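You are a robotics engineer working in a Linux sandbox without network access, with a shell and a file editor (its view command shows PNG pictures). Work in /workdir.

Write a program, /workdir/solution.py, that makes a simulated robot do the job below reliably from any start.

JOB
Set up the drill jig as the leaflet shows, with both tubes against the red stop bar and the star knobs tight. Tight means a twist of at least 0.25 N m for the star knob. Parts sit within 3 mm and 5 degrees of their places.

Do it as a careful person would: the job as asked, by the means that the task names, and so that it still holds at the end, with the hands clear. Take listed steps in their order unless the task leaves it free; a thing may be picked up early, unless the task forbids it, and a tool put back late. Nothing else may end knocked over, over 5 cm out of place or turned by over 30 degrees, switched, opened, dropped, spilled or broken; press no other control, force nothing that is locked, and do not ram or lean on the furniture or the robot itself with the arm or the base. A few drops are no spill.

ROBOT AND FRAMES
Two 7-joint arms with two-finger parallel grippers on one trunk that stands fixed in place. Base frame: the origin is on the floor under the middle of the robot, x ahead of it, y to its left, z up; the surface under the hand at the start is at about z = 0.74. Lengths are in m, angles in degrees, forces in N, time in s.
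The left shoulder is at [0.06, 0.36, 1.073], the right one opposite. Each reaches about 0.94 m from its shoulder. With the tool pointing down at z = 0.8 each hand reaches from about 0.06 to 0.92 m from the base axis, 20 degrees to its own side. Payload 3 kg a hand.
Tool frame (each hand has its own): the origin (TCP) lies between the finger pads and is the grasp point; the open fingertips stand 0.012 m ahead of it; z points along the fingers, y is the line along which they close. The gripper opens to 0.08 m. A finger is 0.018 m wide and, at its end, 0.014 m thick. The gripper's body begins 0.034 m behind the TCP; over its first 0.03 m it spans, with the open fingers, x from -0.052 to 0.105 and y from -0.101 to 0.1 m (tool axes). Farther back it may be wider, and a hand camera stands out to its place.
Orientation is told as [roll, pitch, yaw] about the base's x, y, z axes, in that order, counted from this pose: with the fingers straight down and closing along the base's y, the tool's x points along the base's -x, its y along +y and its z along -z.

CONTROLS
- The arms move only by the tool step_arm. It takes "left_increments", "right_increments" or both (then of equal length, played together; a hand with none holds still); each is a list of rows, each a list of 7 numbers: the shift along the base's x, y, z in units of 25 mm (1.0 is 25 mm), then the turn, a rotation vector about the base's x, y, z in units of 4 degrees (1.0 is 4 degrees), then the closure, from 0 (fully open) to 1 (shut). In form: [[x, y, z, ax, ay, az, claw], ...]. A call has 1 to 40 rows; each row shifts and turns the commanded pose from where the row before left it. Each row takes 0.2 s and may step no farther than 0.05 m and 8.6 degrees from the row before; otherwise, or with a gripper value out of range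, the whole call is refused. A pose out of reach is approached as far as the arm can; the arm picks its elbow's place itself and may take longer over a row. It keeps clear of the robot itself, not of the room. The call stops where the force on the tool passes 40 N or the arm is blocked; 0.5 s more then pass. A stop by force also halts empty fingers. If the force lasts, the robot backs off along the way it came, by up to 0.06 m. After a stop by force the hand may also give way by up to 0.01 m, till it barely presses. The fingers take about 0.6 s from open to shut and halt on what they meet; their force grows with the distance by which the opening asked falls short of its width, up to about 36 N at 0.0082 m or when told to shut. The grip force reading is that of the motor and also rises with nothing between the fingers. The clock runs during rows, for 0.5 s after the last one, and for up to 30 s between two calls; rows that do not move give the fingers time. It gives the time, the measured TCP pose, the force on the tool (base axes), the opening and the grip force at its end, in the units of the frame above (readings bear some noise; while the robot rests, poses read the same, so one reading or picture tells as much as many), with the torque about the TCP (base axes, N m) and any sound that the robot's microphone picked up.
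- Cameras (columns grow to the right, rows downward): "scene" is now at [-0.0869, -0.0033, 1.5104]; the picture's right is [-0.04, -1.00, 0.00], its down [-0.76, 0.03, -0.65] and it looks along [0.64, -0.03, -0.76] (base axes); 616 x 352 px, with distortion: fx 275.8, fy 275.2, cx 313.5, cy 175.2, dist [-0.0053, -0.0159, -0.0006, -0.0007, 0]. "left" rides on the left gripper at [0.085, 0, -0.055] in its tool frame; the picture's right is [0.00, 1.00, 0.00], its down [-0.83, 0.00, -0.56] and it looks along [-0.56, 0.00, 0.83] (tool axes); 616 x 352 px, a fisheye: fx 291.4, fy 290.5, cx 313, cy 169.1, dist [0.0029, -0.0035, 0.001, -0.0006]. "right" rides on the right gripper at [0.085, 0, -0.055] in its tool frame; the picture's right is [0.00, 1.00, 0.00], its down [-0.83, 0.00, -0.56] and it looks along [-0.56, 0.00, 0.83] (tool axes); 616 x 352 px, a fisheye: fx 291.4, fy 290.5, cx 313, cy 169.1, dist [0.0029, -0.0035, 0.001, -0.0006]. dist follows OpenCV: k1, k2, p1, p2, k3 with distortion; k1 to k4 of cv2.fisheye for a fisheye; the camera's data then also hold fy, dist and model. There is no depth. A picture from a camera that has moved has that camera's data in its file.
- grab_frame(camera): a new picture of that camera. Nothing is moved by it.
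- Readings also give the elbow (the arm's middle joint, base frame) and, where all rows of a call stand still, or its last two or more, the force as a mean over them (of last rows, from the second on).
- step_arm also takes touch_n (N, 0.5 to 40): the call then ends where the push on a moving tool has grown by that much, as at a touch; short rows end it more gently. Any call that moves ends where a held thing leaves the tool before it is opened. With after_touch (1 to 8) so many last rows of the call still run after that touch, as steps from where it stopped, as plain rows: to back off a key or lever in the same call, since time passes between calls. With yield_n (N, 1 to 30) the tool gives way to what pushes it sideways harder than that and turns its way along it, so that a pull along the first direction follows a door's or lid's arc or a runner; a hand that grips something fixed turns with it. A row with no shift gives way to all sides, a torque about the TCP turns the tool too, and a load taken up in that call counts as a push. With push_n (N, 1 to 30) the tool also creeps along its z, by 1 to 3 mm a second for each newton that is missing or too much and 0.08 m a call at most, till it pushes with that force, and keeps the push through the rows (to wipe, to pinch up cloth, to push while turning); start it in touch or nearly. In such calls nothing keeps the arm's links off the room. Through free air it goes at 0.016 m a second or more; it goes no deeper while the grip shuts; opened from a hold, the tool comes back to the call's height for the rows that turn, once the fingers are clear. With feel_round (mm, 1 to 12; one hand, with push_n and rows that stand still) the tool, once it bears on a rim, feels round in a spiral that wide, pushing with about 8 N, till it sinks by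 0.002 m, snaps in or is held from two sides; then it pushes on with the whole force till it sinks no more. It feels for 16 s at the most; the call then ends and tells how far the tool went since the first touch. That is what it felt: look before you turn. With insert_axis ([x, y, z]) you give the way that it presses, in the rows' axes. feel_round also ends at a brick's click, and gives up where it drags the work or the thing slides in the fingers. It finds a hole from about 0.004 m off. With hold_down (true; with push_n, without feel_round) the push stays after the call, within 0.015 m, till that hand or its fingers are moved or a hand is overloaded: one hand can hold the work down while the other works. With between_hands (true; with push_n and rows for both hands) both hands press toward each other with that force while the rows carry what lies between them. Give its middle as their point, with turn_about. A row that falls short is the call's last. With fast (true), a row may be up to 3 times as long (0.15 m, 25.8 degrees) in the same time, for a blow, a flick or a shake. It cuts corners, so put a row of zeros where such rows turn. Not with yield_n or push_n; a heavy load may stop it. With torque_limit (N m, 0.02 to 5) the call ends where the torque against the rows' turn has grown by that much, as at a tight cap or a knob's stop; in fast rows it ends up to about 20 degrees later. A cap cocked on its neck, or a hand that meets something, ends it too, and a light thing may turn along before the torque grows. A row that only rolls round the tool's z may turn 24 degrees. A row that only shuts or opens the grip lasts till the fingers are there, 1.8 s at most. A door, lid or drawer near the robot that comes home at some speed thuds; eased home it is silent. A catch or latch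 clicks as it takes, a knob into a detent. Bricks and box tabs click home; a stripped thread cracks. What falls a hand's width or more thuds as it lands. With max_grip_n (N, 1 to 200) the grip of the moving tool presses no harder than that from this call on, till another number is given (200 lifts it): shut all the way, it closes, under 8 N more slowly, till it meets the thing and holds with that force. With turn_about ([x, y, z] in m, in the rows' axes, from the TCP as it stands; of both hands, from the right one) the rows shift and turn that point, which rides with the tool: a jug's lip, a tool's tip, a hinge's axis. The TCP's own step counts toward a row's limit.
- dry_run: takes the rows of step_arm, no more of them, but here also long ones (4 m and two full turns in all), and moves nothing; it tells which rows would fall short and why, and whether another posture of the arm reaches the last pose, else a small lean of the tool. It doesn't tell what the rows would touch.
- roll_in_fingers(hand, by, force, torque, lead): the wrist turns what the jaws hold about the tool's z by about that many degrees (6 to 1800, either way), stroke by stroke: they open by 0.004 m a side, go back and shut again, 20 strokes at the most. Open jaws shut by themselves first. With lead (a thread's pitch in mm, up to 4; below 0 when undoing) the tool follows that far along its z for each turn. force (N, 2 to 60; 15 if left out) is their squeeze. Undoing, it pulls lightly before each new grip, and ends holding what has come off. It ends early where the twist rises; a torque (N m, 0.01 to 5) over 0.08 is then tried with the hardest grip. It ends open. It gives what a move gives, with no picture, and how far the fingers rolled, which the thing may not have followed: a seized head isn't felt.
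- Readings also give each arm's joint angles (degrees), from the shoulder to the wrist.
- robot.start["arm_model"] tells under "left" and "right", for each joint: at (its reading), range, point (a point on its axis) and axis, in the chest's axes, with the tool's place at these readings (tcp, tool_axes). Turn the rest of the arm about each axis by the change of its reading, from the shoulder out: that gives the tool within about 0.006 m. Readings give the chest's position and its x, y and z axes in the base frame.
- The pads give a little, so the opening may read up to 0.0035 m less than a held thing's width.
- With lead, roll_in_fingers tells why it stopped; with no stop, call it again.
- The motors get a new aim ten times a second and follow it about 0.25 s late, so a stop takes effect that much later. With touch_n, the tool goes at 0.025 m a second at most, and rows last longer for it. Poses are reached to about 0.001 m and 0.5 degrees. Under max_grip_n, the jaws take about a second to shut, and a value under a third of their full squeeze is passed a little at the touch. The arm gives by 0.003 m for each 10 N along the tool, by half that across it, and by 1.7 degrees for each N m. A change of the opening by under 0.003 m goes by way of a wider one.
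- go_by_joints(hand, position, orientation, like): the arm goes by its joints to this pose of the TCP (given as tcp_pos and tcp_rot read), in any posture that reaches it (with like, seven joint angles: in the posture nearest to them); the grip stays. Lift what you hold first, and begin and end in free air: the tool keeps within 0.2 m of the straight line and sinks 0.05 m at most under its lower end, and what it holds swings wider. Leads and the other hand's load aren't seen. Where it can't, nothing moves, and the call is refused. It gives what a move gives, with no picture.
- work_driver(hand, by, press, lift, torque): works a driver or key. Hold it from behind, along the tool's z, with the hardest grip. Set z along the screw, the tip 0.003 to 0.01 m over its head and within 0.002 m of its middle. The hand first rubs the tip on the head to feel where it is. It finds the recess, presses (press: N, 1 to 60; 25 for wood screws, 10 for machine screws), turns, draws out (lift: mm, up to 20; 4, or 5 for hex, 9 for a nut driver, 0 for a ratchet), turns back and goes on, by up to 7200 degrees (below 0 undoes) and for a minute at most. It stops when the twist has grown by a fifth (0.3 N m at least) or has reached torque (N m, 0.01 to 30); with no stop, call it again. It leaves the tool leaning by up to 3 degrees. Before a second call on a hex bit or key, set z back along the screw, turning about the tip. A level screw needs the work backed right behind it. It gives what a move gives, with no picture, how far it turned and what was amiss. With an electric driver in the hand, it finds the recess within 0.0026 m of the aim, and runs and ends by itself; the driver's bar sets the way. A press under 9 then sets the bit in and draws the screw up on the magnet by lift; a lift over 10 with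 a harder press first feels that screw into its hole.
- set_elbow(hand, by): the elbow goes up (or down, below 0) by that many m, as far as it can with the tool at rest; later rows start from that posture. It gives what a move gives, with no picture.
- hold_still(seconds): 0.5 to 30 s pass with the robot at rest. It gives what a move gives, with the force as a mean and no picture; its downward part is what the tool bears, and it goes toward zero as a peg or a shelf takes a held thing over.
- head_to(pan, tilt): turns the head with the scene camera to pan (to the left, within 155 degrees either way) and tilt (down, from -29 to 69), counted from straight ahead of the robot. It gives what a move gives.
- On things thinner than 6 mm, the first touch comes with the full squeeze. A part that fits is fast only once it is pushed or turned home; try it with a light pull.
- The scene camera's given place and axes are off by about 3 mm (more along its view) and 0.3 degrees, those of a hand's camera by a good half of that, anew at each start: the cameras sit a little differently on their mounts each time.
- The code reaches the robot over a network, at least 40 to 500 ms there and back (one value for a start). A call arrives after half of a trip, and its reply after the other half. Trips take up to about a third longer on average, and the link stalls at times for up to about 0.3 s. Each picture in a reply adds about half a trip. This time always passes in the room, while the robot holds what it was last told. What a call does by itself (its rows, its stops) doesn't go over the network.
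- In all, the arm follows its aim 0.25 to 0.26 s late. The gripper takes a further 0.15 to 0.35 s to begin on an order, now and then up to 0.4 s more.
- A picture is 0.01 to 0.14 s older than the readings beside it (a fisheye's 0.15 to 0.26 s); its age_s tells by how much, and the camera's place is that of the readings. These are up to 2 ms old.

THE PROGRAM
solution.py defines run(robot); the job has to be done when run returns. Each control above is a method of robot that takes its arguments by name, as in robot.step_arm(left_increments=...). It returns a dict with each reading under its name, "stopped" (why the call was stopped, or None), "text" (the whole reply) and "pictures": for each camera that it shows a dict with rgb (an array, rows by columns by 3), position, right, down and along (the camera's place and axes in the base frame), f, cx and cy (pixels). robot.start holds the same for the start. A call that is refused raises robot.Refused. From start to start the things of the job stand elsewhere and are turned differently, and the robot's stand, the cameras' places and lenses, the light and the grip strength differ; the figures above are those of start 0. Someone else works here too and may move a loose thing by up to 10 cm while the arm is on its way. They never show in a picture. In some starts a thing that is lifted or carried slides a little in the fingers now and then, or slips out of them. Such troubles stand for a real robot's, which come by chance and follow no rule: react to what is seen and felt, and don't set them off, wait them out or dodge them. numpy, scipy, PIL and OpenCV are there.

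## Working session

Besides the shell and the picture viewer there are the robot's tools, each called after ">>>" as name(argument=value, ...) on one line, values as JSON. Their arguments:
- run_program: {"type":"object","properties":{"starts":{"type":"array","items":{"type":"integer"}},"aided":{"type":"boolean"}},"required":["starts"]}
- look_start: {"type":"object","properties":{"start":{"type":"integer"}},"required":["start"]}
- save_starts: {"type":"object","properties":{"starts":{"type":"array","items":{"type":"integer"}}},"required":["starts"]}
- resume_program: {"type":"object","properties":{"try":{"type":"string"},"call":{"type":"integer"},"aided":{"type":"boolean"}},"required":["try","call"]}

Start 0 reads:
t: 0.0
left_tcp_pos: [0.5212, 0.1576, 1.1205]
left_tcp_rot: [0.0, 0.0, 0.0]
left_wrist_force: [-0.1, 0.6, 0.3]
left_ft_torque: [0.01, 0.01, 0.01]
left_opening: 0.08
left_finger_force: 0.1
left_joint angles: [17.4, -9.5, 6.0, 122.0, 1.1, 67.5, 22.9]
left_elbow: [0.0834, 0.3444, 1.3995]
right_tcp_pos: [0.4863, -0.2769, 1.0549]
right_tcp_rot: [0.0, 0.0, 0.0]
right_wrist_force: [-0.8, 0.0, 0.6]
right_ft_torque: [-0.03, 0.01, 0.01]
right_opening: 0.08
right_finger_force: 0.0
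right_joint angles: [5.9, -18.5, 4.9, 141.0, 1.8, 57.5, 9.5]
right_elbow: [0.038, -0.356, 1.3966]
chest position: [-0.0, -0.0, 1.073]
chest axes: [[1.0, 0.0, 0.0], [0.0, 1.0, 0.0], [0.0, 0.0, 1.0]]
head pan, tilt: [-2.5, 49.8]
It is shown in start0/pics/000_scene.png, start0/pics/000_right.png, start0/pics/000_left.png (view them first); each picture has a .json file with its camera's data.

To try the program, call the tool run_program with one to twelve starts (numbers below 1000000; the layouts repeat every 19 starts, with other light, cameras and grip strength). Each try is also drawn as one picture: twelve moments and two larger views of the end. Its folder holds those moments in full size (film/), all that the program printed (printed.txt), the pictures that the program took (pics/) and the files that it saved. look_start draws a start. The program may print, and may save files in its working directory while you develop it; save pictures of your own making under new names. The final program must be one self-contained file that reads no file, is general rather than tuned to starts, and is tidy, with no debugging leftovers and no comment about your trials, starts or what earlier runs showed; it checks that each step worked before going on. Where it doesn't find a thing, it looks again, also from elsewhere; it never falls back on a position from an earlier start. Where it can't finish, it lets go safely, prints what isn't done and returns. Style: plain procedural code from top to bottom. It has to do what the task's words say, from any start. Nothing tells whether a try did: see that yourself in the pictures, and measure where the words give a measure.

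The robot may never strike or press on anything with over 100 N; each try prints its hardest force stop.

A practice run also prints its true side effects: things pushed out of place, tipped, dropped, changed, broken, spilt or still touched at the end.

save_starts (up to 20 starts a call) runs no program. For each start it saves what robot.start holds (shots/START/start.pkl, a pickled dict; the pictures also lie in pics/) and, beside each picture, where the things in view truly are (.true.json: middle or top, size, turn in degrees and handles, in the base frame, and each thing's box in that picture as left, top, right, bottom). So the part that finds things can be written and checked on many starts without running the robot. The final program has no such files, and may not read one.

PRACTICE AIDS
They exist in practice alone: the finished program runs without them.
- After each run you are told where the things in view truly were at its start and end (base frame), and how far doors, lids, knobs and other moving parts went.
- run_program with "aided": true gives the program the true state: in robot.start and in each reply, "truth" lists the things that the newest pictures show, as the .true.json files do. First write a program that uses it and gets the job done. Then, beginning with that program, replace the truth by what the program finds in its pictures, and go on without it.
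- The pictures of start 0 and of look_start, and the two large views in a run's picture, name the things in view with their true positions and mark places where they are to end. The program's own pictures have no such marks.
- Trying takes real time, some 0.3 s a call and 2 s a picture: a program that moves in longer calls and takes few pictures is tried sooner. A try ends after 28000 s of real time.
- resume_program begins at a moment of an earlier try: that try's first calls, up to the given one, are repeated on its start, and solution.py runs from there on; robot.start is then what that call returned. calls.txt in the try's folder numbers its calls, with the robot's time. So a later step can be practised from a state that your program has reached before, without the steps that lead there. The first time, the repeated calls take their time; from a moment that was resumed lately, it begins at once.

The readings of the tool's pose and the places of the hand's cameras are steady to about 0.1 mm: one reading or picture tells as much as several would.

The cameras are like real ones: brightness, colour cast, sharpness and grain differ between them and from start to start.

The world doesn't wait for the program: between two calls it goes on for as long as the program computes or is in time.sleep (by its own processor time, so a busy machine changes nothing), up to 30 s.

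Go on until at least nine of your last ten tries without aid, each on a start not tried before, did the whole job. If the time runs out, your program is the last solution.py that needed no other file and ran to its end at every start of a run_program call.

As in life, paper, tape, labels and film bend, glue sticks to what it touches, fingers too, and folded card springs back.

```bash
cd /workdir; ls -laR . | head -50; for f in start0/pics/*.json; do echo $f; cat $f; echo; done
```

```text
.:
total 16
drwxr-xr-x  4 agent agent 4096 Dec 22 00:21 .
drwxr-xr-x 22 root  root  4096 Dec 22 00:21 ..
drwxr-xr-x  2 agent agent 4096 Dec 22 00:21 pics
drwxr-xr-x  3 agent agent 4096 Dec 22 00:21 start0

./pics:
total 8
drwxr-xr-x 2 agent agent 4096 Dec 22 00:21 .
drwxr-xr-x 4 agent agent 4096 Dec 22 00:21 ..

./start0:
total 12
drwxr-xr-x 3 agent agent 4096 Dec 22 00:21 .
drwxr-xr-x 4 agent agent 4096 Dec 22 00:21 ..
drwxr-xr-x 2 agent agent 4096 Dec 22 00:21 pics

./start0/pics:
total 908
drwxr-xr-x 2 agent agent   4096 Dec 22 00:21 .
drwxr-xr-x 3 agent agent   4096 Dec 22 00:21 ..
-rw-r--r-- 1 agent agent    270 Jan  1  1970 000_left.json
-rw-r--r-- 1 agent agent 301082 Jan  1  1970 000_left.png
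-rw-r--r-- 1 agent agent    272 Jan  1  1970 000_right.json
-rw-r--r-- 1 agent agent 302346 Jan  1  1970 000_right.png
-rw-r--r-- 1 agent agent    282 Jan  1  1970 000_scene.json
-rw-r--r-- 1 agent agent 300556 Jan  1  1970 000_scene.png
start0/pics/000_left.json
{"position": [0.4351, 0.1585, 1.1747], "right": [0.0004, 1.0, 0.0012], "down": [0.8269, -0.001, 0.5623], "along": [0.5623, 0.0008, -0.8269], "f": 291.4, "cx": 313.0, "cy": 169.1, "fy": 290.5, "dist": [0.0029, -0.0035, 0.001, -0.0006], "model": "fisheye", "age_s": 0.199}
start0/pics/000_right.json
{"position": [0.4019, -0.2774, 1.1083], "right": [0.0004, 1.0, 0.0016], "down": [0.8268, -0.0012, 0.5625], "along": [0.5625, 0.0012, -0.8268], "f": 291.4, "cx": 313.0, "cy": 169.1, "fy": 290.5, "dist": [0.0029, -0.0035, 0.001, -0.0006], "model": "fisheye", "age_s": 0.167}
start0/pics/000_scene.json
{"position": [-0.0869, -0.0033, 1.5104], "right": [-0.0433, -0.9991, 0.0], "down": [-0.7632, 0.0331, -0.6453], "along": [0.6447, -0.0279, -0.7639], "f": 275.8, "cx": 313.5, "cy": 175.2, "fy": 275.2, "dist": [-0.0053, -0.0159, -0.0006, -0.0007, 0], "model": "radial", "age_s": 0.036}
```

View /workdir/start0/pics/000_scene.png

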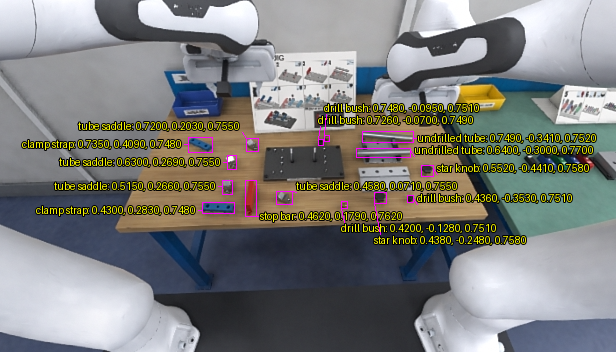

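View /workdir/start0/pics/000_right.png

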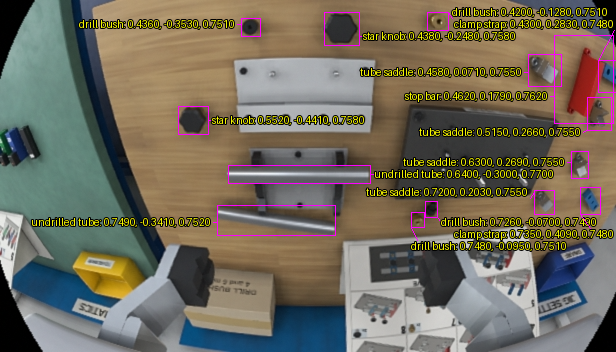

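View /workdir/start0/pics/000_left.png

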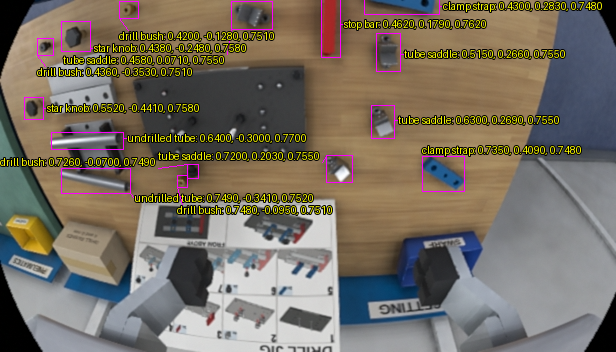

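>>> save_starts(starts=[0,1,2,3,4,5,6,7,8,9,10,11,12,13,14,15,16,17,18])

```text
shots/0: start.pkl, pics/000_scene.true.json, pics/000_right.true.json, pics/000_left.true.json
shots/1: start.pkl, pics/000_scene.true.json, pics/000_right.true.json, pics/000_left.true.json
shots/2: start.pkl, pics/000_scene.true.json, pics/000_right.true.json, pics/000_left.true.json
shots/3: start.pkl, pics/000_scene.true.json, pics/000_right.true.json, pics/000_left.true.json
shots/4: start.pkl, pics/000_scene.true.json, pics/000_right.true.json, pics/000_left.true.json
shots/5: start.pkl, pics/000_scene.true.json, pics/000_right.true.json, pics/000_left.true.json
shots/6: start.pkl, pics/000_scene.true.json, pics/000_right.true.json, pics/000_left.true.json
shots/7: start.pkl, pics/000_scene.true.json, pics/000_right.true.json, pics/000_left.true.json
shots/8: start.pkl, pics/000_scene.true.json, pics/000_right.true.json, pics/000_left.true.json
shots/9: start.pkl, pics/000_scene.true.json, pics/000_right.true.json, pics/000_left.true.json
shots/10: start.pkl, pics/000_scene.true.json, pics/000_right.true.json, pics/000_left.true.json
shots/11: start.pkl, pics/000_scene.true.json, pics/000_right.true.json, pics/000_left.true.json
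shots/12: start.pkl, pics/000_scene.true.json, pics/000_right.true.json, pics/000_left.true.json
shots/13: start.pkl, pics/000_scene.true.json, pics/000_right.true.json, pics/000_left.true.json
shots/14: start.pkl, pics/000_scene.true.json, pics/000_right.true.json, pics/000_left.true.json
shots/15: start.pkl, pics/000_scene.true.json, pics/000_right.true.json, pics/000_left.true.json
shots/16: start.pkl, pics/000_scene.true.json, pics/000_right.true.json, pics/000_left.true.json
shots/17: start.pkl, pics/000_scene.true.json, pics/000_right.true.json, pics/000_left.true.json
shots/18: start.pkl, pics/000_scene.true.json, pics/000_right.true.json, pics/000_left.true.json
```

```bash
cd /workdir; ls -R shots | head -40; nproc; free -g; python3 -c "import cv2,numpy,scipy,sys;print(cv2.__version__,numpy.__version__,scipy.__version__,sys.version)"; pip list 2>/dev/null
```

```text
shots:
0
1
10
11
12
13
14
15
16
17
18
2
3
4
5
6
7
8
9

shots/0:
pics
start.pkl

shots/0/pics:
000_left.json
000_left.png
000_left.true.json
000_right.json
000_right.png
000_right.true.json
000_scene.json
000_scene.png
000_scene.true.json

shots/1:
pics
start.pkl

2
               total        used        free      shared  buff/cache   available
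Mem:               3           0           3           0           0           3
Swap:              0           0           0
4.12.0 2.3.5 1.16.1 3.13.15 (main, Aug  5 2026, 12:25:43) [GCC 15.3.0]
```

```bash
cd /workdir; cat shots/0/pics/000_scene.true.json; echo; python3 -c "
import pickle
s=pickle.load(open('shots/0/start.pkl','rb'))
for k,v in s.items():
    if k=='pictures':
        for c,p in v.items(): print(c,{a:(b if a!='rgb' else b.shape) for a,b in p.items()})
    else: print(k,repr(v))
"
```

```text
{"time_s": 0.0, "things": [{"name": "tube saddle", "centre": [0.458, 0.071, 0.755], "size": [0.024, 0.055, 0.03], "yaw": -23.0, "tilt": 0, "foot_top_z": [0.74, 0.77], "box": [276, 191, 292, 204]}, {"name": "tube saddle", "centre": [0.72, 0.203, 0.755], "size": [0.024, 0.055, 0.03], "yaw": -38.0, "tilt": 0, "foot_top_z": [0.74, 0.77], "box": [246, 138, 258, 151]}, {"name": "tube saddle", "centre": [0.515, 0.266, 0.755], "size": [0.024, 0.055, 0.03], "yaw": -85.0, "tilt": 0, "foot_top_z": [0.74, 0.77], "box": [222, 180, 232, 194]}, {"name": "tube saddle", "centre": [0.63, 0.269, 0.755], "size": [0.024, 0.055, 0.03], "yaw": -63.0, "tilt": 0, "foot_top_z": [0.74, 0.77], "box": [227, 155, 236, 169]}, {"name": "stop bar", "centre": [0.462, 0.179, 0.762], "size": [0.016, 0.125, 0.045], "yaw": -91.0, "tilt": 0, "foot_top_z": [0.74, 0.785], "box": [245, 180, 256, 216]}, {"name": "undrilled tube", "centre": [0.64, -0.3, 0.77], "size": [0.2, 0.025, 0.025], "yaw": -90.0, "tilt": 0, "foot_top_z": [0.757, 0.782], "box": [356, 148, 410, 157]}, {"name": "undrilled tube", "centre": [0.749, -0.341, 0.752], "size": [0.2, 0.025, 0.025], "yaw": 80.0, "tilt": 0, "foot_top_z": [0.74, 0.765], "box": [362, 131, 413, 142]}, {"name": "clamp strap", "centre": [0.43, 0.283, 0.748], "size":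 [0.026, 0.098, 0.016], "yaw": 174.0, "tilt": 0, "foot_top_z": [0.74, 0.756], "box": [202, 202, 234, 213]}, {"name": "drill bush", "centre": [0.436, -0.353, 0.751], "size": [0.019, 0.019, 0.023], "yaw": -126.0, "tilt": 0, "foot_top_z": [0.74, 0.763], "box": [407, 195, 413, 202]}, {"name": "drill bush", "centre": [0.726, -0.07, 0.749], "size": [0.019, 0.019, 0.023], "yaw": -92.0, "tilt": 90, "foot_top_z": [0.736, 0.761], "box": [318, 139, 323, 145]}, {"name": "clamp strap", "centre": [0.735, 0.409, 0.748], "size": [0.026, 0.098, 0.016], "yaw": -31.0, "tilt": 0, "foot_top_z": [0.74, 0.756], "box": [188, 137, 212, 152]}, {"name": "drill bush", "centre": [0.748, -0.095, 0.751], "size": [0.019, 0.019, 0.023], "yaw": 76.0, "tilt": 0, "foot_top_z": [0.74, 0.763], "box": [324, 135, 329, 141]}, {"name": "drill bush", "centre": [0.42, -0.128, 0.751], "size": [0.019, 0.019, 0.023], "yaw": -4.0, "tilt": 0, "foot_top_z": [0.74, 0.763], "box": [341, 201, 347, 208]}, {"name": "star knob", "centre": [0.438, -0.248, 0.758], "size": [0.037, 0.037, 0.037], "yaw": 121.0, "tilt": 0, "foot_top_z": [0.74, 0.777], "box": [374, 192, 386, 203]}, {"name": "star knob", "centre": [0.552, -0.441, 0.758], "size": [0.037, 0.037, 0.037], "yaw": -125.0, "tilt": 0, "foot_top_z": [0.74, 0.777], "box": [421, 165, 433, 176]}]}
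stopped None
text 't: 0.0\nleft_tcp_pos: [0.5212, 0.1576, 1.1205]\nleft_tcp_rot: [0.0, 0.0, 0.0]\nleft_wrist_force: [-0.1, 0.6, 0.3]\nleft_ft_torque: [0.01, 0.01, 0.01]\nleft_opening: 0.08\nleft_finger_force: 0.1\nleft_joint angles: [17.4, -9.5, 6.0, 122.0, 1.1, 67.5, 22.9]\nleft_elbow: [0.0834, 0.3444, 1.3995]\nright_tcp_pos: [0.4863, -0.2769, 1.0549]\nright_tcp_rot: [0.0, 0.0, 0.0]\nright_wrist_force: [-0.8, 0.0, 0.6]\nright_ft_torque: [-0.03, 0.01, 0.01]\nright_opening: 0.08\nright_finger_force: 0.0\nright_joint angles: [5.9, -18.5, 4.9, 141.0, 1.8, 57.5, 9.5]\nright_elbow: [0.038, -0.356, 1.3966]\nchest position: [-0.0, -0.0, 1.073]\nchest axes: [[1.0, 0.0, 0.0], [0.0, 1.0, 0.0], [0.0, 0.0, 1.0]]\nhead pan, tilt: [-2.5, 49.8]'
t 0.0
left_tcp_pos [0.5212, 0.1576, 1.1205]
left_tcp_rot [0.0, 0.0, 0.0]
left_wrist_force [-0.1, 0.6, 0.3]
left_ft_torque [0.01, 0.01, 0.01]
left_opening 0.08
left_finger_force 0.1
left_joint angles [17.4, -9.5, 6.0, 122.0, 1.1, 67.5, 22.9]
left_elbow [0.0834, 0.3444, 1.3995]
right_tcp_pos [0.4863, -0.2769, 1.0549]
right_tcp_rot [0.0, 0.0, 0.0]
right_wrist_force [-0.8, 0.0, 0.6]
right_ft_torque [-0.03, 0.01, 0.01]
right_opening 0.08
right_finger_force 0.0
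right_joint angles [5.9, -18.5, 4.9, 141.0, 1.8, 57.5, 9.5]
right_elbow [0.038, -0.356, 1.3966]
chest position [-0.0, -0.0, 1.073]
chest axes [[1.0, 0.0, 0.0], [0.0, 1.0, 0.0], [0.0, 0.0, 1.0]]
head pan, tilt [-2.5, 49.8]
scene {'position': array([-0.0869, -0.0033,  1.5104]), 'right': array([-0.0433, -0.9991,  0.    ]), 'down': array([-0.7632,  0.0331, -0.6453]), 'along': array([ 0.6447, -0.0279, -0.7639]), 'f': 275.8, 'cx': 313.5, 'cy': 175.2, 'fy': 275.2, 'dist': array([-0.0053, -0.0159, -0.0006, -0.0007,  0.    ]), 'model': 'radial', 'age_s': 0.036, 'rgb': (352, 616, 3)}
right {'position': array([ 0.4019, -0.2774,  1.1083]), 'right': array([4.0e-04, 1.0e+00, 1.6e-03]), 'down': array([ 0.8268, -0.0012,  0.5625]), 'along': array([ 0.5625,  0.0012, -0.8268]), 'f': 291.4, 'cx': 313.0, 'cy': 169.1, 'fy': 290.5, 'dist': array([ 0.0029, -0.0035,  0.001 , -0.0006]), 'model': 'fisheye', 'age_s': 0.167, 'rgb': (352, 616, 3)}
left {'position': array([0.4351, 0.1585, 1.1747]), 'right': array([4.0e-04, 1.0e+00, 1.2e-03]), 'down': array([ 0.8269, -0.001 ,  0.5623]), 'along': array([ 5.623e-01,  8.000e-04, -8.269e-01]), 'f': 291.4, 'cx': 313.0, 'cy': 169.1, 'fy': 290.5, 'dist': array([ 0.0029, -0.0035,  0.001 , -0.0006]), 'model': 'fisheye', 'age_s': 0.199, 'rgb': (352, 616, 3)}
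arm_model {'left': {'at': [17.36, -9.51, 5.99, 121.97, 1.07, 67.49, 22.86], 'range': [[-164.0, 164.0], [-99.0, 99.0], [-164.0, 164.0], [6.0, 174.0], [-164.0, 164.0], [-33.0, 179.0], [-209.0, 119.0]], 'point': [[0.06, 0.36, 0.0], [0.06, 0.36, 0.0], [0.0102, 0.3756, 0.3117], [0.0848, 0.3432, 0.3252], [0.4402, 0.1917, 0.2544], [0.4402, 0.1917, 0.2544], [0.5213, 0.1575, 0.1474]], 'axis': [[0.0, 0.0, -1.0], [0.2984, 0.9544, 0.0], [0.1577, -0.0493, -0.9863], [0.395, 0.9185, 0.0172], [-0.8513, 0.3589, 0.3828], [0.3885, 0.9215, 0.0], [0.0, 0.0, 1.0]], 'slides': [False, False, False, False, False, False, False], 'tcp': [0.5213, 0.1575, 0.0474], 'tool_axes': [[-1.0, 0.0, 0.0], [0.0, 1.0, 0.0], [0.0, 0.0, -1.0]]}, 'right': {'at': [5.87, -18.52, 4.91, 141.0, 1.85, 57.46, 9.53], 'range': [[-164.0, 164.0], [-99.0, 99.0], [-164.0, 164.0], [6.0, 174.0], [-164.0, 164.0], [-33.0, 179.0], [-209.0, 119.0]], 'point': [[0.06, -0.36, 0.0], [0.06, -0.36, 0.0], [-0.0398, -0.3703, 0.2996], [0.037, -0.3553, 0.3257], [0.3995, -0.2917, 0.1887], [0.3995, -0.2917, 0.1887], [0.4863, -0.2771, 0.0817]], 'axis': [[0.0, 0.0, 1.0], [-0.1023, 0.9948, 0.0], [-0.3159, -0.0325, 0.9482], [-0.1827, 0.9828, -0.0272], [0.8314, 0.1397, -0.5378], [-0.1657, 0.9862, 0.0], [0.0, 0.0, -1.0]], 'slides': [False, False, False, False, False, False, False], 'tcp': [0.4863, -0.2771, -0.0183], 'tool_axes': [[-1.0, 0.0, 0.0], [0.0, 1.0, 0.0], [0.0, 0.0, -1.0]]}}
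```

```bash
cd /workdir; mkdir -p my; python3 -c "
import cv2,numpy as np
ims=[cv2.imread(f'shots/{i}/pics/000_scene.png') for i in range(19)]
c=[cv2.resize(im[30:250,90:530],None,fx=1.5,fy=1.5,interpolation=cv2.INTER_CUBIC) for im in ims]
c.append(c[0]*0)
cv2.imwrite('my/all_a.png',np.vstack([np.hstack(c[i*3:i*3+3]) for i in range(3)]))
cv2.imwrite('my/all_b.png',np.vstack([np.hstack(c[9+i*3:9+i*3+3]) for i in range(3)]))
"
```

```text
(no output)
```

View /workdir/my/all_a.png

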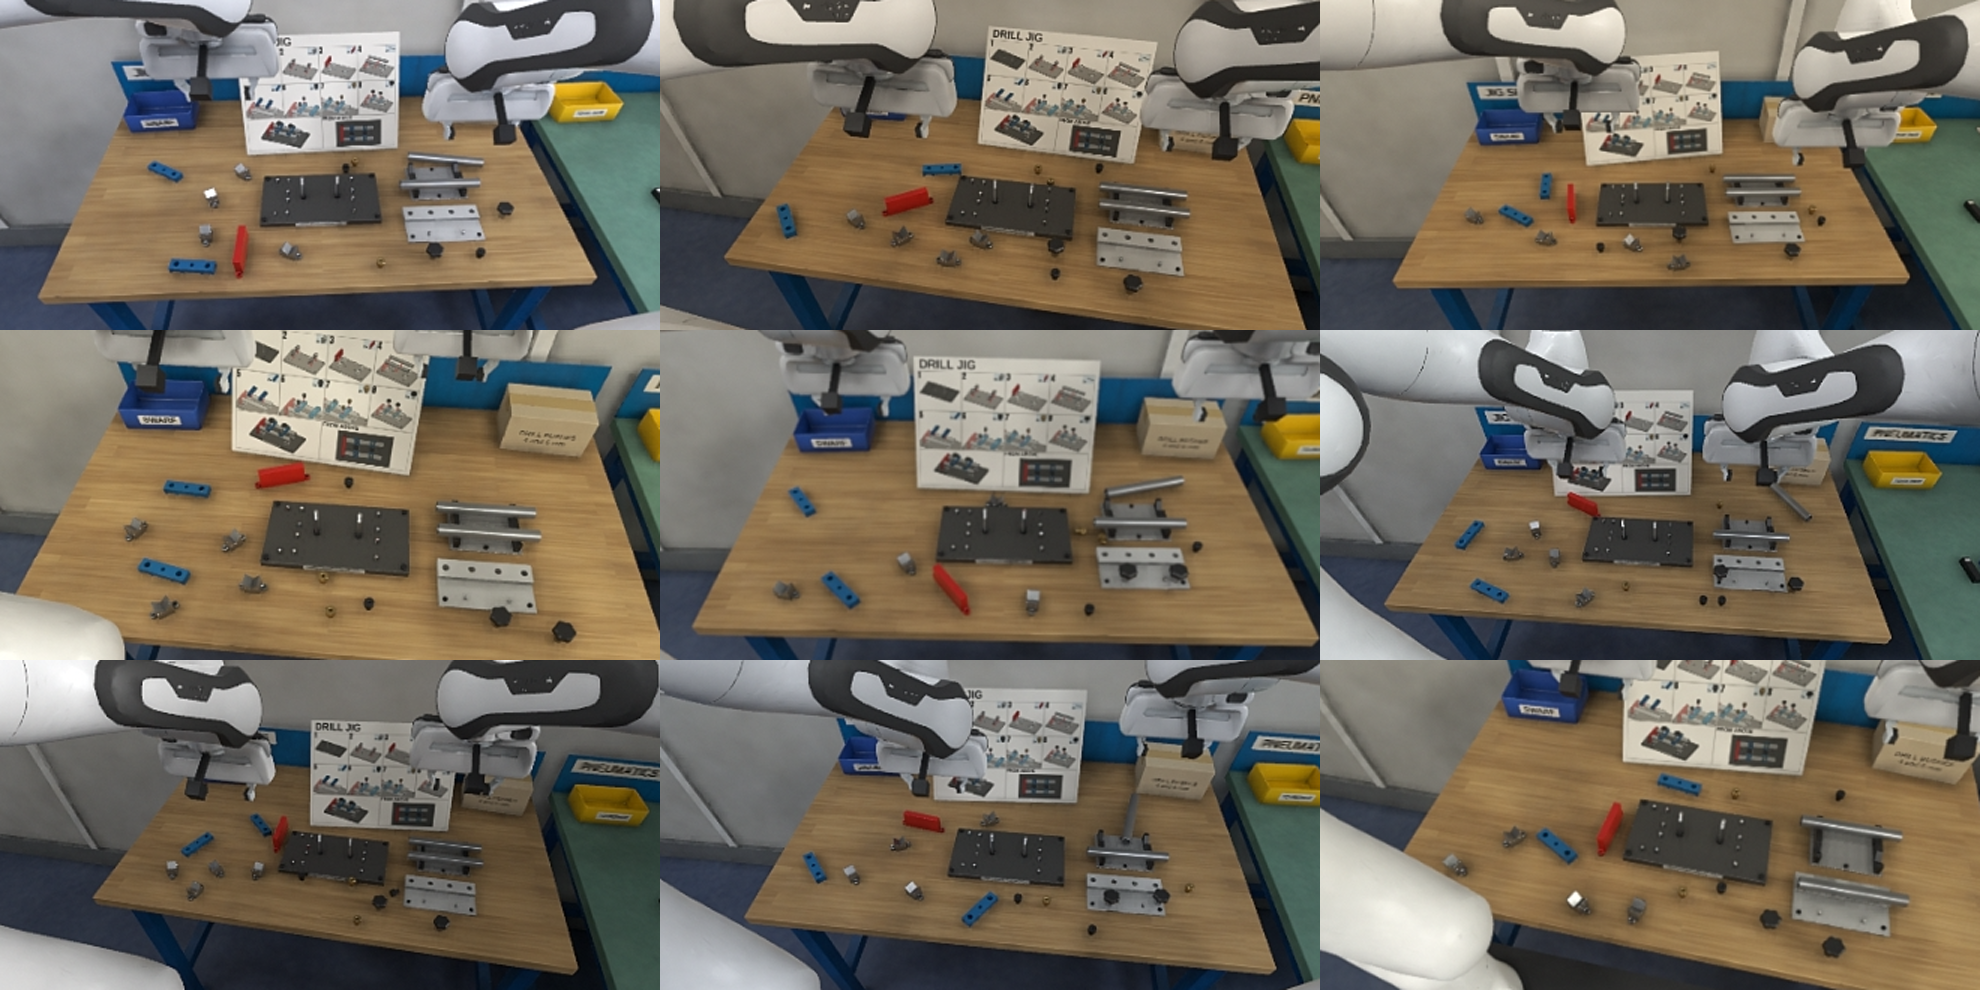

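View /workdir/my/all_b.png

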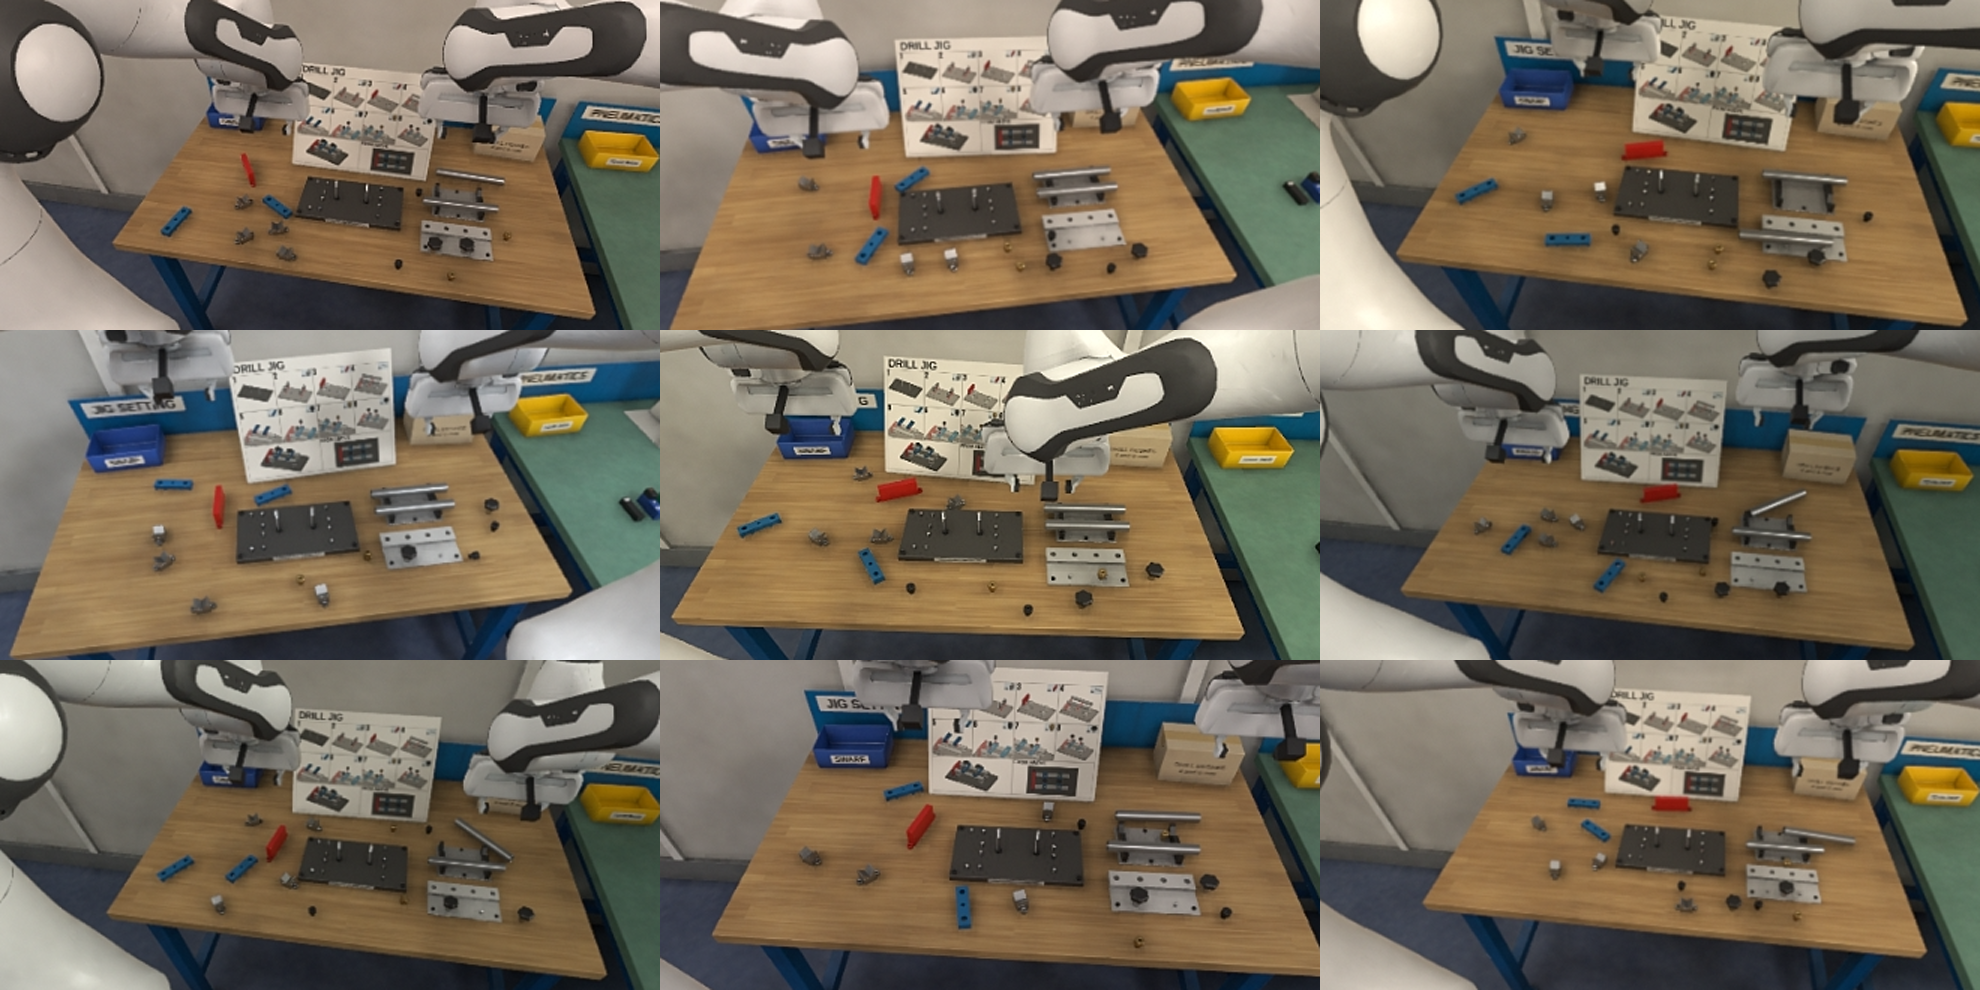

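```bash
cd /workdir; python3 -c "
import json
for i in range(19):
    T={}
    for c in ['scene','left','right']:
        for t in json.load(open(f'shots/{i}/pics/000_{c}.true.json'))['things']:
            T[(t['name'],tuple(t['centre']))]=t
    print('--',i,len(T))
    s=''
    for k in sorted(T):
        t=T[k]; s+='%s(%d,%d,%d y%d%s) '%(t['name'].split()[-1],*[round(v*1000) for v in t['centre']],t['yaw'],' T%d'%t['tilt'] if t['tilt'] else '')
    print(s)
"
```

```text
-- 0 15
strap(430,283,748 y174) strap(735,409,748 y-31) bush(420,-128,751 y-4) bush(436,-353,751 y-126) bush(726,-70,749 y-92 T90) bush(748,-95,751 y76) knob(438,-248,758 y121) knob(552,-441,758 y-125) bar(462,179,762 y-91) saddle(458,71,755 y-23) saddle(515,266,755 y-85) saddle(630,269,755 y-63) saddle(720,203,755 y-38) tube(640,-300,770 y-90) tube(749,-341,752 y80) 
-- 1 15
strap(537,608,748 y-53) strap(770,298,748 y12) bush(483,-15,751 y10) bush(763,19,751 y67) bush(806,54,751 y-63) bush(836,-99,751 y-85) knob(475,-168,758 y168) knob(546,-10,758 y99) bar(630,345,762 y-148) saddle(487,212,755 y-178) saddle(530,329,755 y45) saddle(549,153,755 y167) saddle(564,450,755 y-31) tube(690,-200,770 y-90) tube(750,-200,770 y-90) 
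-- 2 15
strap(726,358,748 y-32) strap(849,301,748 y-84) bush(607,126,751 y66) bush(693,-436,751 y-100) bush(736,-425,751 y148) bush(918,-178,751 y-147) knob(581,-331,758 y0) knob(639,-66,758 y-154) bar(765,216,762 y97) saddle(557,-62,755 y8) saddle(620,50,755 y-30) saddle(639,265,755 y169) saddle(719,467,755 y154) tube(790,-300,770 y-90) tube(850,-300,770 y-90) 
-- 3 16
strap(357,377,748 y168) strap(570,391,748 y177) bush(294,48,751 y-5) bush(316,-21,751 y-114) bush(365,69,751 y112) bush(616,38,751 y-170) leaflet(778,102,873 y-96) knob(284,-360,758 y-10) knob(304,-253,758 y9) bar(617,186,762 y-161) saddle(276,353,755 y37) saddle(340,200,755 y-180) saddle(438,259,755 y46) saddle(449,465,755 y62) tube(490,-250,770 y-90) tube(550,-250,770 y-90) 
-- 4 16
strap(459,329,748 y-43) strap(715,484,748 y-50) bush(418,-166,751 y-128) bush(585,-418,751 y-122) bush(607,-217,749 y-90 T90) bush(632,-171,749 y179 T90) leaflet(865,3,873 y-92) knob(499,-250,763 y-90) knob(500,-352,763 y-91) bar(459,106,762 y129) saddle(436,-57,755 y-95) saddle(450,437,755 y171) saddle(526,204,755 y-49) saddle(715,19,755 y170) tube(640,-300,770 y-90) tube(781,-341,752 y-75) 
-- 5 16
strap(423,451,748 y158) strap(606,575,748 y-102) bush(431,-72,751 y180) bush(433,-115,751 y-127) bush(459,118,751 y144) bush(779,-124,751 y-66) leaflet(906,181,873 y-85) knob(486,-294,758 y61) knob(508,-114,763 y133) bar(739,281,762 y152) saddle(419,213,755 y51) saddle(539,316,755 y-82) saddle(540,430,755 y-167) saddle(637,396,755 y-68) tube(640,-200,770 y-90) tube(826,-328,753 y30 T31) 
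-- 6 15
strap(650,553,748 y-117) strap(766,399,748 y133) bush(457,58,751 y-35) bush(567,-26,749 y34 T90) bush(575,224,751 y123) bush(579,90,751 y98) knob(475,-140,758 y-62) knob(512,10,758 y16) bar(727,324,762 y90) saddle(480,487,755 y-105) saddle(540,577,755 y-74) saddle(562,460,755 y144) saddle(577,346,755 y-98) tube(690,-150,770 y-90) tube(750,-150,770 y-90) 
-- 7 16
strap(399,100,748 y-125) strap(479,537,748 y-48) bush(367,-156,751 y78) bush(434,15,751 y21) bush(435,-53,751 y-30) bush(510,-395,751 y110) leaflet(881,86,873 y-86) knob(449,-200,763 y-90) knob(463,-316,763 y-58) bar(657,295,762 y170) saddle(429,266,755 y-30) saddle(462,431,755 y-47) saddle(576,339,755 y24) saddle(695,113,755 y-156) tube(590,-250,770 y-90) tube(744,-278,755 y-13 T12) 
-- 8 16
strap(392,336,748 y-30) strap(615,120,748 y171) bush(335,60,751 y54) bush(360,-11,751 y87) bush(610,-8,751 y94) bush(654,-234,751 y172) leaflet(782,68,873 y-84) knob(274,-220,758 y-127) knob(305,-107,758 y5) bar(453,237,762 y-96) saddle(269,250,755 y156) saddle(280,138,755 y-106) saddle(299,518,755 y-23) saddle(392,430,755 y51) tube(398,-254,766 y-89) tube(550,-250,770 y-90) 
-- 9 16
strap(515,559,748 y-102) strap(615,303,748 y147) bush(458,-174,751 y51) bush(471,-46,751 y164) bush(611,-322,751 y26) bush(738,-89,751 y170) leaflet(904,98,873 y-92) knob(536,-131,763 y15) knob(546,-209,763 y-152) bar(744,431,762 y-58) saddle(456,234,755 y-7) saddle(493,357,755 y45) saddle(534,277,755 y20) saddle(612,400,755 y40) tube(690,-200,770 y-90) tube(837,-239,752 y-94) 
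-- 10 15
strap(492,203,748 y-119) strap(697,113,748 y42) bush(362,-321,751 y-5) bush(392,-125,751 y-41) bush(446,-104,751 y5) bush(462,-210,756 y92) knob(387,-198,758 y-169) knob(392,-392,758 y-116) bar(636,201,762 y-91) saddle(430,24,755 y99) saddle(431,120,755 y-81) saddle(485,321,755 y-179) saddle(708,383,755 y160) tube(590,-300,770 y-90) tube(650,-300,770 y-90) 
-- 11 16
strap(453,279,748 y9) strap(568,540,748 y-136) bush(425,-41,751 y9) bush(468,-52,751 y-144) bush(490,178,751 y176) bush(605,-392,751 y0) leaflet(933,-14,873 y-94) knob(398,-160,758 y65) knob(462,-256,758 y-140) bar(755,153,762 y16) saddle(440,117,755 y57) saddle(558,358,755 y94) saddle(604,238,755 y106) saddle(777,510,755 y55) tube(515,-197,757 y92 T124) tube(700,-250,770 y-90) 
-- 12 15
strap(702,54,748 y-158) strap(777,320,748 y-9) bush(419,2,751 y-76) bush(438,-407,749 y-176 T90) bush(470,-159,751 y-108 T180) bush(515,-486,751 y-172) knob(449,-250,763 y-90) knob(574,-496,758 y-105) bar(669,190,762 y89) saddle(376,-42,755 y-80) saddle(381,214,755 y5) saddle(513,313,755 y-144) saddle(596,332,755 y87) tube(590,-300,770 y-90) tube(650,-300,770 y-90) 
-- 13 15
strap(517,302,748 y123) strap(637,609,748 y-145) bush(403,-53,751 y-28) bush(452,200,751 y-101) bush(463,23,751 y-141) bush(500,-219,756 y37) knob(427,-169,758 y28) knob(507,-335,758 y-12) bar(764,282,762 y20) saddle(595,448,755 y-26) saddle(603,298,755 y-174) saddle(728,129,755 y30) saddle(838,398,755 y-160) tube(640,-200,770 y-90) tube(700,-200,770 y-90) 
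-- 14 15
strap(470,197,748 y-114) strap(558,470,748 y74) bush(418,58,751 y5) bush(470,117,751 y179) bush(512,-30,749 y89 T90) bush(684,-55,751 y73) knob(448,-77,758 y-106) knob(465,-214,758 y-175) bar(774,107,762 y20) saddle(560,385,755 y-10) saddle(592,580,755 y57) saddle(636,324,755 y-37) saddle(653,411,755 y-14) tube(640,-200,770 y-90) tube(783,-232,755 y126 T16) 
-- 15 16
strap(531,532,748 y-126) strap(556,352,748 y-117) bush(439,136,751 y-178) bush(512,-88,749 y93 T90) bush(777,-51,751 y-79) bush(783,-157,751 y18) leaflet(917,60,873 y-89) knob(494,-381,758 y-140) knob(499,-200,763 y-90) bar(657,278,762 y79) saddle(428,373,755 y-52) saddle(526,216,755 y159) saddle(750,374,755 y26) saddle(755,190,755 y-16) tube(640,-250,770 y-90) tube(766,-314,752 y44) 
-- 16 15
strap(466,106,748 y99) strap(822,299,748 y-152) bush(400,-241,751 y18) bush(480,-426,751 y-12) bush(693,-338,755 y-161) bush(723,-149,751 y19) knob(499,-250,763 y-90) knob(548,-404,758 y49) bar(686,230,762 y71) saddle(486,-11,755 y-67) saddle(534,321,755 y43) saddle(578,463,755 y159) saddle(765,-69,755 y86) tube(640,-300,770 y-90) tube(764,-335,752 y91) 
-- 17 15
strap(719,276,748 y-36) strap(834,337,748 y180) bush(477,-262,751 y33) bush(498,-173,751 y-64) bush(537,16,751 y-29) bush(645,-255,751 y-50) knob(490,-112,758 y173) knob(545,-239,763 y91) bar(848,68,762 y-176) saddle(478,-1,755 y-177) saddle(556,346,755 y-83) saddle(598,237,755 y-116) saddle(723,444,755 y147) tube(690,-250,770 y-90) tube(751,-351,765 y-88 T12) 
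-- 18 15
strap(600,350,748 y-75) strap(640,496,748 y106) bush(410,-201,751 y-121) bush(526,-144,751 y-12) bush(575,-132,751 y-35) bush(756,-197,751 y-172) knob(499,-200,763 y-90) knob(535,-385,758 y-31) bar(756,180,762 y155) saddle(437,281,755 y-76) saddle(464,104,755 y-150) saddle(471,194,755 y113) saddle(509,459,755 y-12) tube(640,-250,770 y-90) tube(700,-250,770 y-90) 
```

```bash
cd /workdir; python3 -c "
import json
for i in (3,4):
  for t in json.load(open(f'shots/{i}/pics/000_scene.true.json'))['things']:
    if 'leaflet' in t['name'] or t['tilt']: print(t)
"; cat shots/3/pics/000_left.json; python3 -c "
import pickle
print(pickle.load(open('shots/3/start.pkl','rb'))['text'])"
```

```text
{'name': 'leaflet', 'centre': [0.778, 0.102, 0.873], 'size': [0.42, 0.193, 0.265], 'yaw': -96.0, 'tilt': 0, 'foot_top_z': [0.74, 1.005], 'box': [244, 17, 377, 128]}
{'name': 'drill bush', 'centre': [0.632, -0.171, 0.749], 'size': [0.019, 0.019, 0.023], 'yaw': 179.0, 'tilt': 90, 'foot_top_z': [0.736, 0.761], 'box': [366, 161, 374, 167]}
{'name': 'drill bush', 'centre': [0.607, -0.217, 0.749], 'size': [0.019, 0.019, 0.023], 'yaw': -90.0, 'tilt': 90, 'foot_top_z': [0.736, 0.761], 'box': [382, 165, 388, 173]}
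{'name': 'leaflet', 'centre': [0.865, 0.003, 0.873], 'size': [0.42, 0.193, 0.265], 'yaw': -92.0, 'tilt': 0, 'foot_top_z': [0.74, 1.005], 'box': [259, 48, 384, 139]}
{"position": [0.36, 0.2593, 1.1718], "right": [-0.0008, 1.0, 0.0004], "down": [0.8265, 0.0005, 0.5629], "along": [0.5629, 0.0008, -0.8265], "f": 291.4, "cx": 313.0, "cy": 169.1, "fy": 290.5, "dist": [0.0029, -0.0035, 0.001, -0.0006], "model": "fisheye", "age_s": 0.206}t: 0.0
left_tcp_pos: [0.4464, 0.2585, 1.1173]
left_tcp_rot: [0.0, 0.0, 0.0]
left_wrist_force: [0.5, -0.1, 0.2]
left_ft_torque: [0.01, 0.01, 0.01]
left_opening: 0.0801
left_finger_force: 0.1
left_joint angles: [5.7, -28.3, 7.9, 139.8, 4.0, 68.3, 11.3]
left_elbow: [-0.0178, 0.3556, 1.3868]
right_tcp_pos: [0.5828, -0.1243, 1.0637]
right_tcp_rot: [0.0, 0.0, 0.0]
right_wrist_force: [0.2, -0.1, 0.2]
right_ft_torque: [0.01, 0.02, -0.01]
right_opening: 0.0801
right_finger_force: 0.0
right_joint angles: [19.5, 4.8, 4.9, 113.7, -0.5, 61.6, 24.5]
right_elbow: [0.1588, -0.3178, 1.3801]
chest position: [-0.0001, -0.0001, 1.073]
chest axes: [[1.0, 0.0004, 0.0], [-0.0004, 1.0, 0.0], [0.0, 0.0, 1.0]]
head pan, tilt: [5.0, 54.6]
```

>>> look_start(start=3)

```text
t: 0.0
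left_tcp_pos: [0.4464, 0.2585, 1.1173]
left_tcp_rot: [0.0, 0.0, 0.0]
left_wrist_force: [0.5, -0.1, 0.2]
left_ft_torque: [0.01, 0.01, 0.01]
left_opening: 0.0801
left_finger_force: 0.1
left_joint angles: [5.7, -28.3, 7.9, 139.8, 4.0, 68.3, 11.3]
left_elbow: [-0.0178, 0.3556, 1.3868]
right_tcp_pos: [0.5828, -0.1243, 1.0637]
right_tcp_rot: [0.0, 0.0, 0.0]
right_wrist_force: [0.2, -0.1, 0.2]
right_ft_torque: [0.01, 0.02, -0.01]
right_opening: 0.0801
right_finger_force: 0.0
right_joint angles: [19.5, 4.8, 4.9, 113.7, -0.5, 61.6, 24.5]
right_elbow: [0.1588, -0.3178, 1.3801]
chest position: [-0.0001, -0.0001, 1.073]
chest axes: [[1.0, 0.0004, 0.0], [-0.0004, 1.0, 0.0], [0.0, 0.0, 1.0]]
head pan, tilt: [5.0, 54.6]
pictures: runs/002_start3/pics/000_scene.png, runs/002_start3/pics/000_right.png, runs/002_start3/pics/000_left.png
```

View /workdir/runs/002_start3/pics/000_right.png

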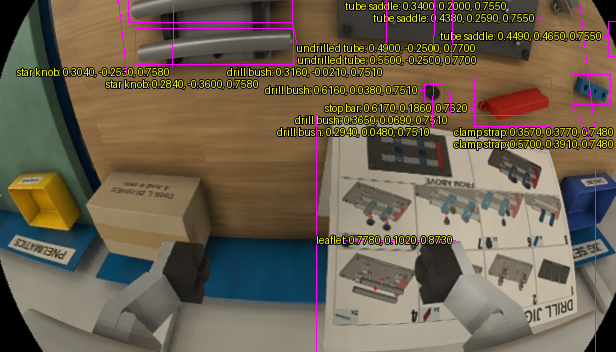

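```bash
cd /workdir; mkdir -p dev; cat > dev/xlib.py <<'EOF'
import numpy as np, cv2, pickle, math
from scipy.spatial.transform import Rotation as Rot
R0=np.diag([-1.,1.,-1.])
S={}
def rot_of(rpy): return Rot.from_euler('xyz',rpy,degrees=True).as_matrix()@R0
def Rz(a): return Rot.from_euler('z',a,degrees=True).as_matrix()
def Ry(a): return Rot.from_euler('y',a,degrees=True).as_matrix()
def Rx(a): return Rot.from_euler('x',a,degrees=True).as_matrix()
def init(robot):
    S['robot']=robot; S['r']=robot.start; S['claw']={'left':0,'right':0}; S['n']=0
def pose(h): return np.array(S['r'][h+'_tcp_pos']),rot_of(S['r'][h+'_tcp_rot'])
def call(name,**k):
    r=getattr(S['robot'],name)(**k)
    if 'left_tcp_pos' in r: S['r']=r
    if r.get('stopped'): print('STOP',name,r['stopped'])
    return r
def move(h,p,R=None,claw=None,step=0.04,ang=8,hold=0,**k):
    p0,Ra=pose(h)
    if R is None: R=Ra
    if claw is not None: S['claw'][h]=claw
    d=np.array(p)-p0; w=Rot.from_matrix(R@Ra.T).as_rotvec(degrees=True)
    n=max(1,math.ceil(np.linalg.norm(d)/step),math.ceil(np.linalg.norm(w)/ang))
    rows=[[*(d/n/0.025),*(w/n/4),S['claw'][h]]]*n+[[0]*6+[S['claw'][h]]]*hold
    rows=[[float(v) for v in r] for r in rows]
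    while rows:
        r=call('step_arm',**{h+'_increments':rows[:40]},**k); rows=rows[40:]
        if r['stopped']: break
    return r
def snap(h,name):
    r=call('grab_frame',camera=h)
    pic=r['pictures'][h]
    pickle.dump(dict(pic=pic,read={k:v for k,v in S['r'].items() if k!='pictures'},truth=r.get('truth')),open(name+'.pkl','wb'))
    cv2.imwrite(name+'.png',pic['rgb'][:,:,::-1])
    return pic
CAMP=np.array([0.085,0,-0.055])
def cam_to(h,c,R):
    return move(h,np.array(c)-R@CAMP,R)
EOF
cat dev/xlib.py > solution.py; cat >> solution.py <<'EOF'
def run(robot):
    init(robot)
    c=np.array([0.778,0.102,0.873]); 
    Y=Rz(-6)
    n=Y@np.array([-0.866,0,0.5]); up=Y@np.array([0.5,0,0.866]); lf=Y@np.array([0,1,0])
    R=Y@Ry(-26)@R0
    move('right',[0.45,-0.35,1.1])
    r=cam_to('left',c+n*0.33,R)
    print(r.keys()); print(r['text']); print(r['pictures'].keys())
    snap('left','leaf_all')
    i=0
    for v in (0.085,0.0,-0.075):
        for u in (0.15,0.05,-0.05,-0.15):
            r=cam_to('left',c+n*0.16+up*(v)+lf*u,R)
            snap('left','leaf_%02d'%i); i+=1
    r=call('grab_frame',camera='left'); print(r.keys(), r['text'])
    cam_to('left',c+n*0.33,R)
EOF
```

```text
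(no output)
```

>>> run_program(starts=[3])

```text
start 3: the program ran to its end; ended at 29 s after 29 calls; force stops 0; side effects: none; picture: runs/003_start3/film.png
truly, at the start (base frame, m): tube saddle middle [0.34, 0.2, 0.755], turned -180.0 degrees; tube saddle middle [0.449, 0.465, 0.755], turned 62.0 degrees; tube saddle middle [0.276, 0.353, 0.755], turned 37.0 degrees; tube saddle middle [0.438, 0.259, 0.755], turned 46.0 degrees; stop bar middle [0.617, 0.186, 0.762], turned -161.0 degrees; undrilled tube middle [0.49, -0.25, 0.77], turned -90.0 degrees; undrilled tube middle [0.55, -0.25, 0.77], turned -90.0 degrees; clamp strap middle [0.357, 0.377, 0.748], turned 168.0 degrees; drill bush middle [0.616, 0.038, 0.751], turned -170.0 degrees; drill bush middle [0.316, -0.021, 0.751], turned -114.0 degrees; clamp strap middle [0.57, 0.391, 0.748], turned 177.0 degrees; drill bush middle [0.365, 0.069, 0.751], turned 112.0 degrees; drill bush middle [0.294, 0.048, 0.751], turned -5.0 degrees; star knob middle [0.304, -0.253, 0.758], turned 9.0 degrees; star knob middle [0.284, -0.36, 0.758], turned -10.0 degrees; leaflet middle [0.778, 0.102, 0.873], turned -96.0 degrees
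truly, at the end (base frame, m): tube saddle middle [0.34, 0.2, 0.755], turned -180.0 degrees; tube saddle middle [0.449, 0.465, 0.755], turned 62.0 degrees; tube saddle middle [0.276, 0.353, 0.755], turned 37.0 degrees; tube saddle middle [0.438, 0.259, 0.755], turned 46.0 degrees; stop bar middle [0.617, 0.186, 0.762], turned -161.0 degrees; undrilled tube middle [0.49, -0.25, 0.77], turned -90.0 degrees; undrilled tube middle [0.55, -0.25, 0.77], turned -90.0 degrees; clamp strap middle [0.357, 0.377, 0.748], turned 168.0 degrees; drill bush middle [0.616, 0.038, 0.751], turned -170.0 degrees; drill bush middle [0.316, -0.021, 0.751], turned -114.0 degrees; clamp strap middle [0.57, 0.391, 0.748], turned 177.0 degrees; drill bush middle [0.365, 0.069, 0.751], turned 112.0 degrees; drill bush middle [0.294, 0.048, 0.751], turned -5.0 degrees; star knob middle [0.304, -0.253, 0.758], turned 9.0 degrees; star knob middle [0.284, -0.36, 0.758], turned -10.0 degrees; leaflet middle [0.778, 0.102, 0.873], turned -96.0 degrees
dict_keys(['stopped', 'text', 't', 'left_tcp_pos', 'left_tcp_rot', 'left_wrist_force', 'left_ft_torque', 'left_opening', 'left_finger_force', 'left_joint angles', 'left_elbow', 'right_tcp_pos', 'right_tcp_rot', 'right_wrist_force', 'right_ft_torque', 'right_opening', 'right_finger_force', 'right_joint angles', 'right_elbow', "left joints allow a turn about the tool's z of", 'chest position', 'chest axes', 'head pan, tilt', 'pictures'])
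t: 3.9
left_tcp_pos: [0.5923, 0.1218, 1.0275]
left_tcp_rot: [-0.1, -25.7, -6.2]
left_wrist_force: [-0.3, 0.2, 0.8]
left_ft_torque: [0.01, 0.0, 0.02]
left_opening: 0.0801
left_finger_force: 0.1
left_joint angles: [4.0, 0.5, 20.1, 133.2, -20.3, 23.0, 35.0]
left_elbow: [0.1355, 0.3296, 1.3873]
right_tcp_pos: [0.4477, -0.3506, 1.0985]
right_tcp_rot: [0.0, 0.0, 0.0]
right_wrist_force: [0.3, 0.0, -1.1]
right_ft_torque: [0.01, 0.01, 0.01]
right_opening: 0.0801
right_finger_force: 0.0
right_joint angles: [9.0, -29.8, -6.8, 143.9, -3.7, 65.8, 4.6]
right_elbow: [-0.0269, -0.3819, 1.3896]
left joints allow a turn about the tool's z of: [240.0, -80.0]
chest position: [0.0001, -0.0002, 1.073]
chest axes: [[1.0, -0.0001, -0.0002], [0.0001, 1.0, 0.0001], [0.0002, -0.0001, 1.0]]
head pan, tilt: [5.0, 54.6]
dict_keys([])
dict_keys(['stopped', 'text', 'taken', 'pictures']) taken
```

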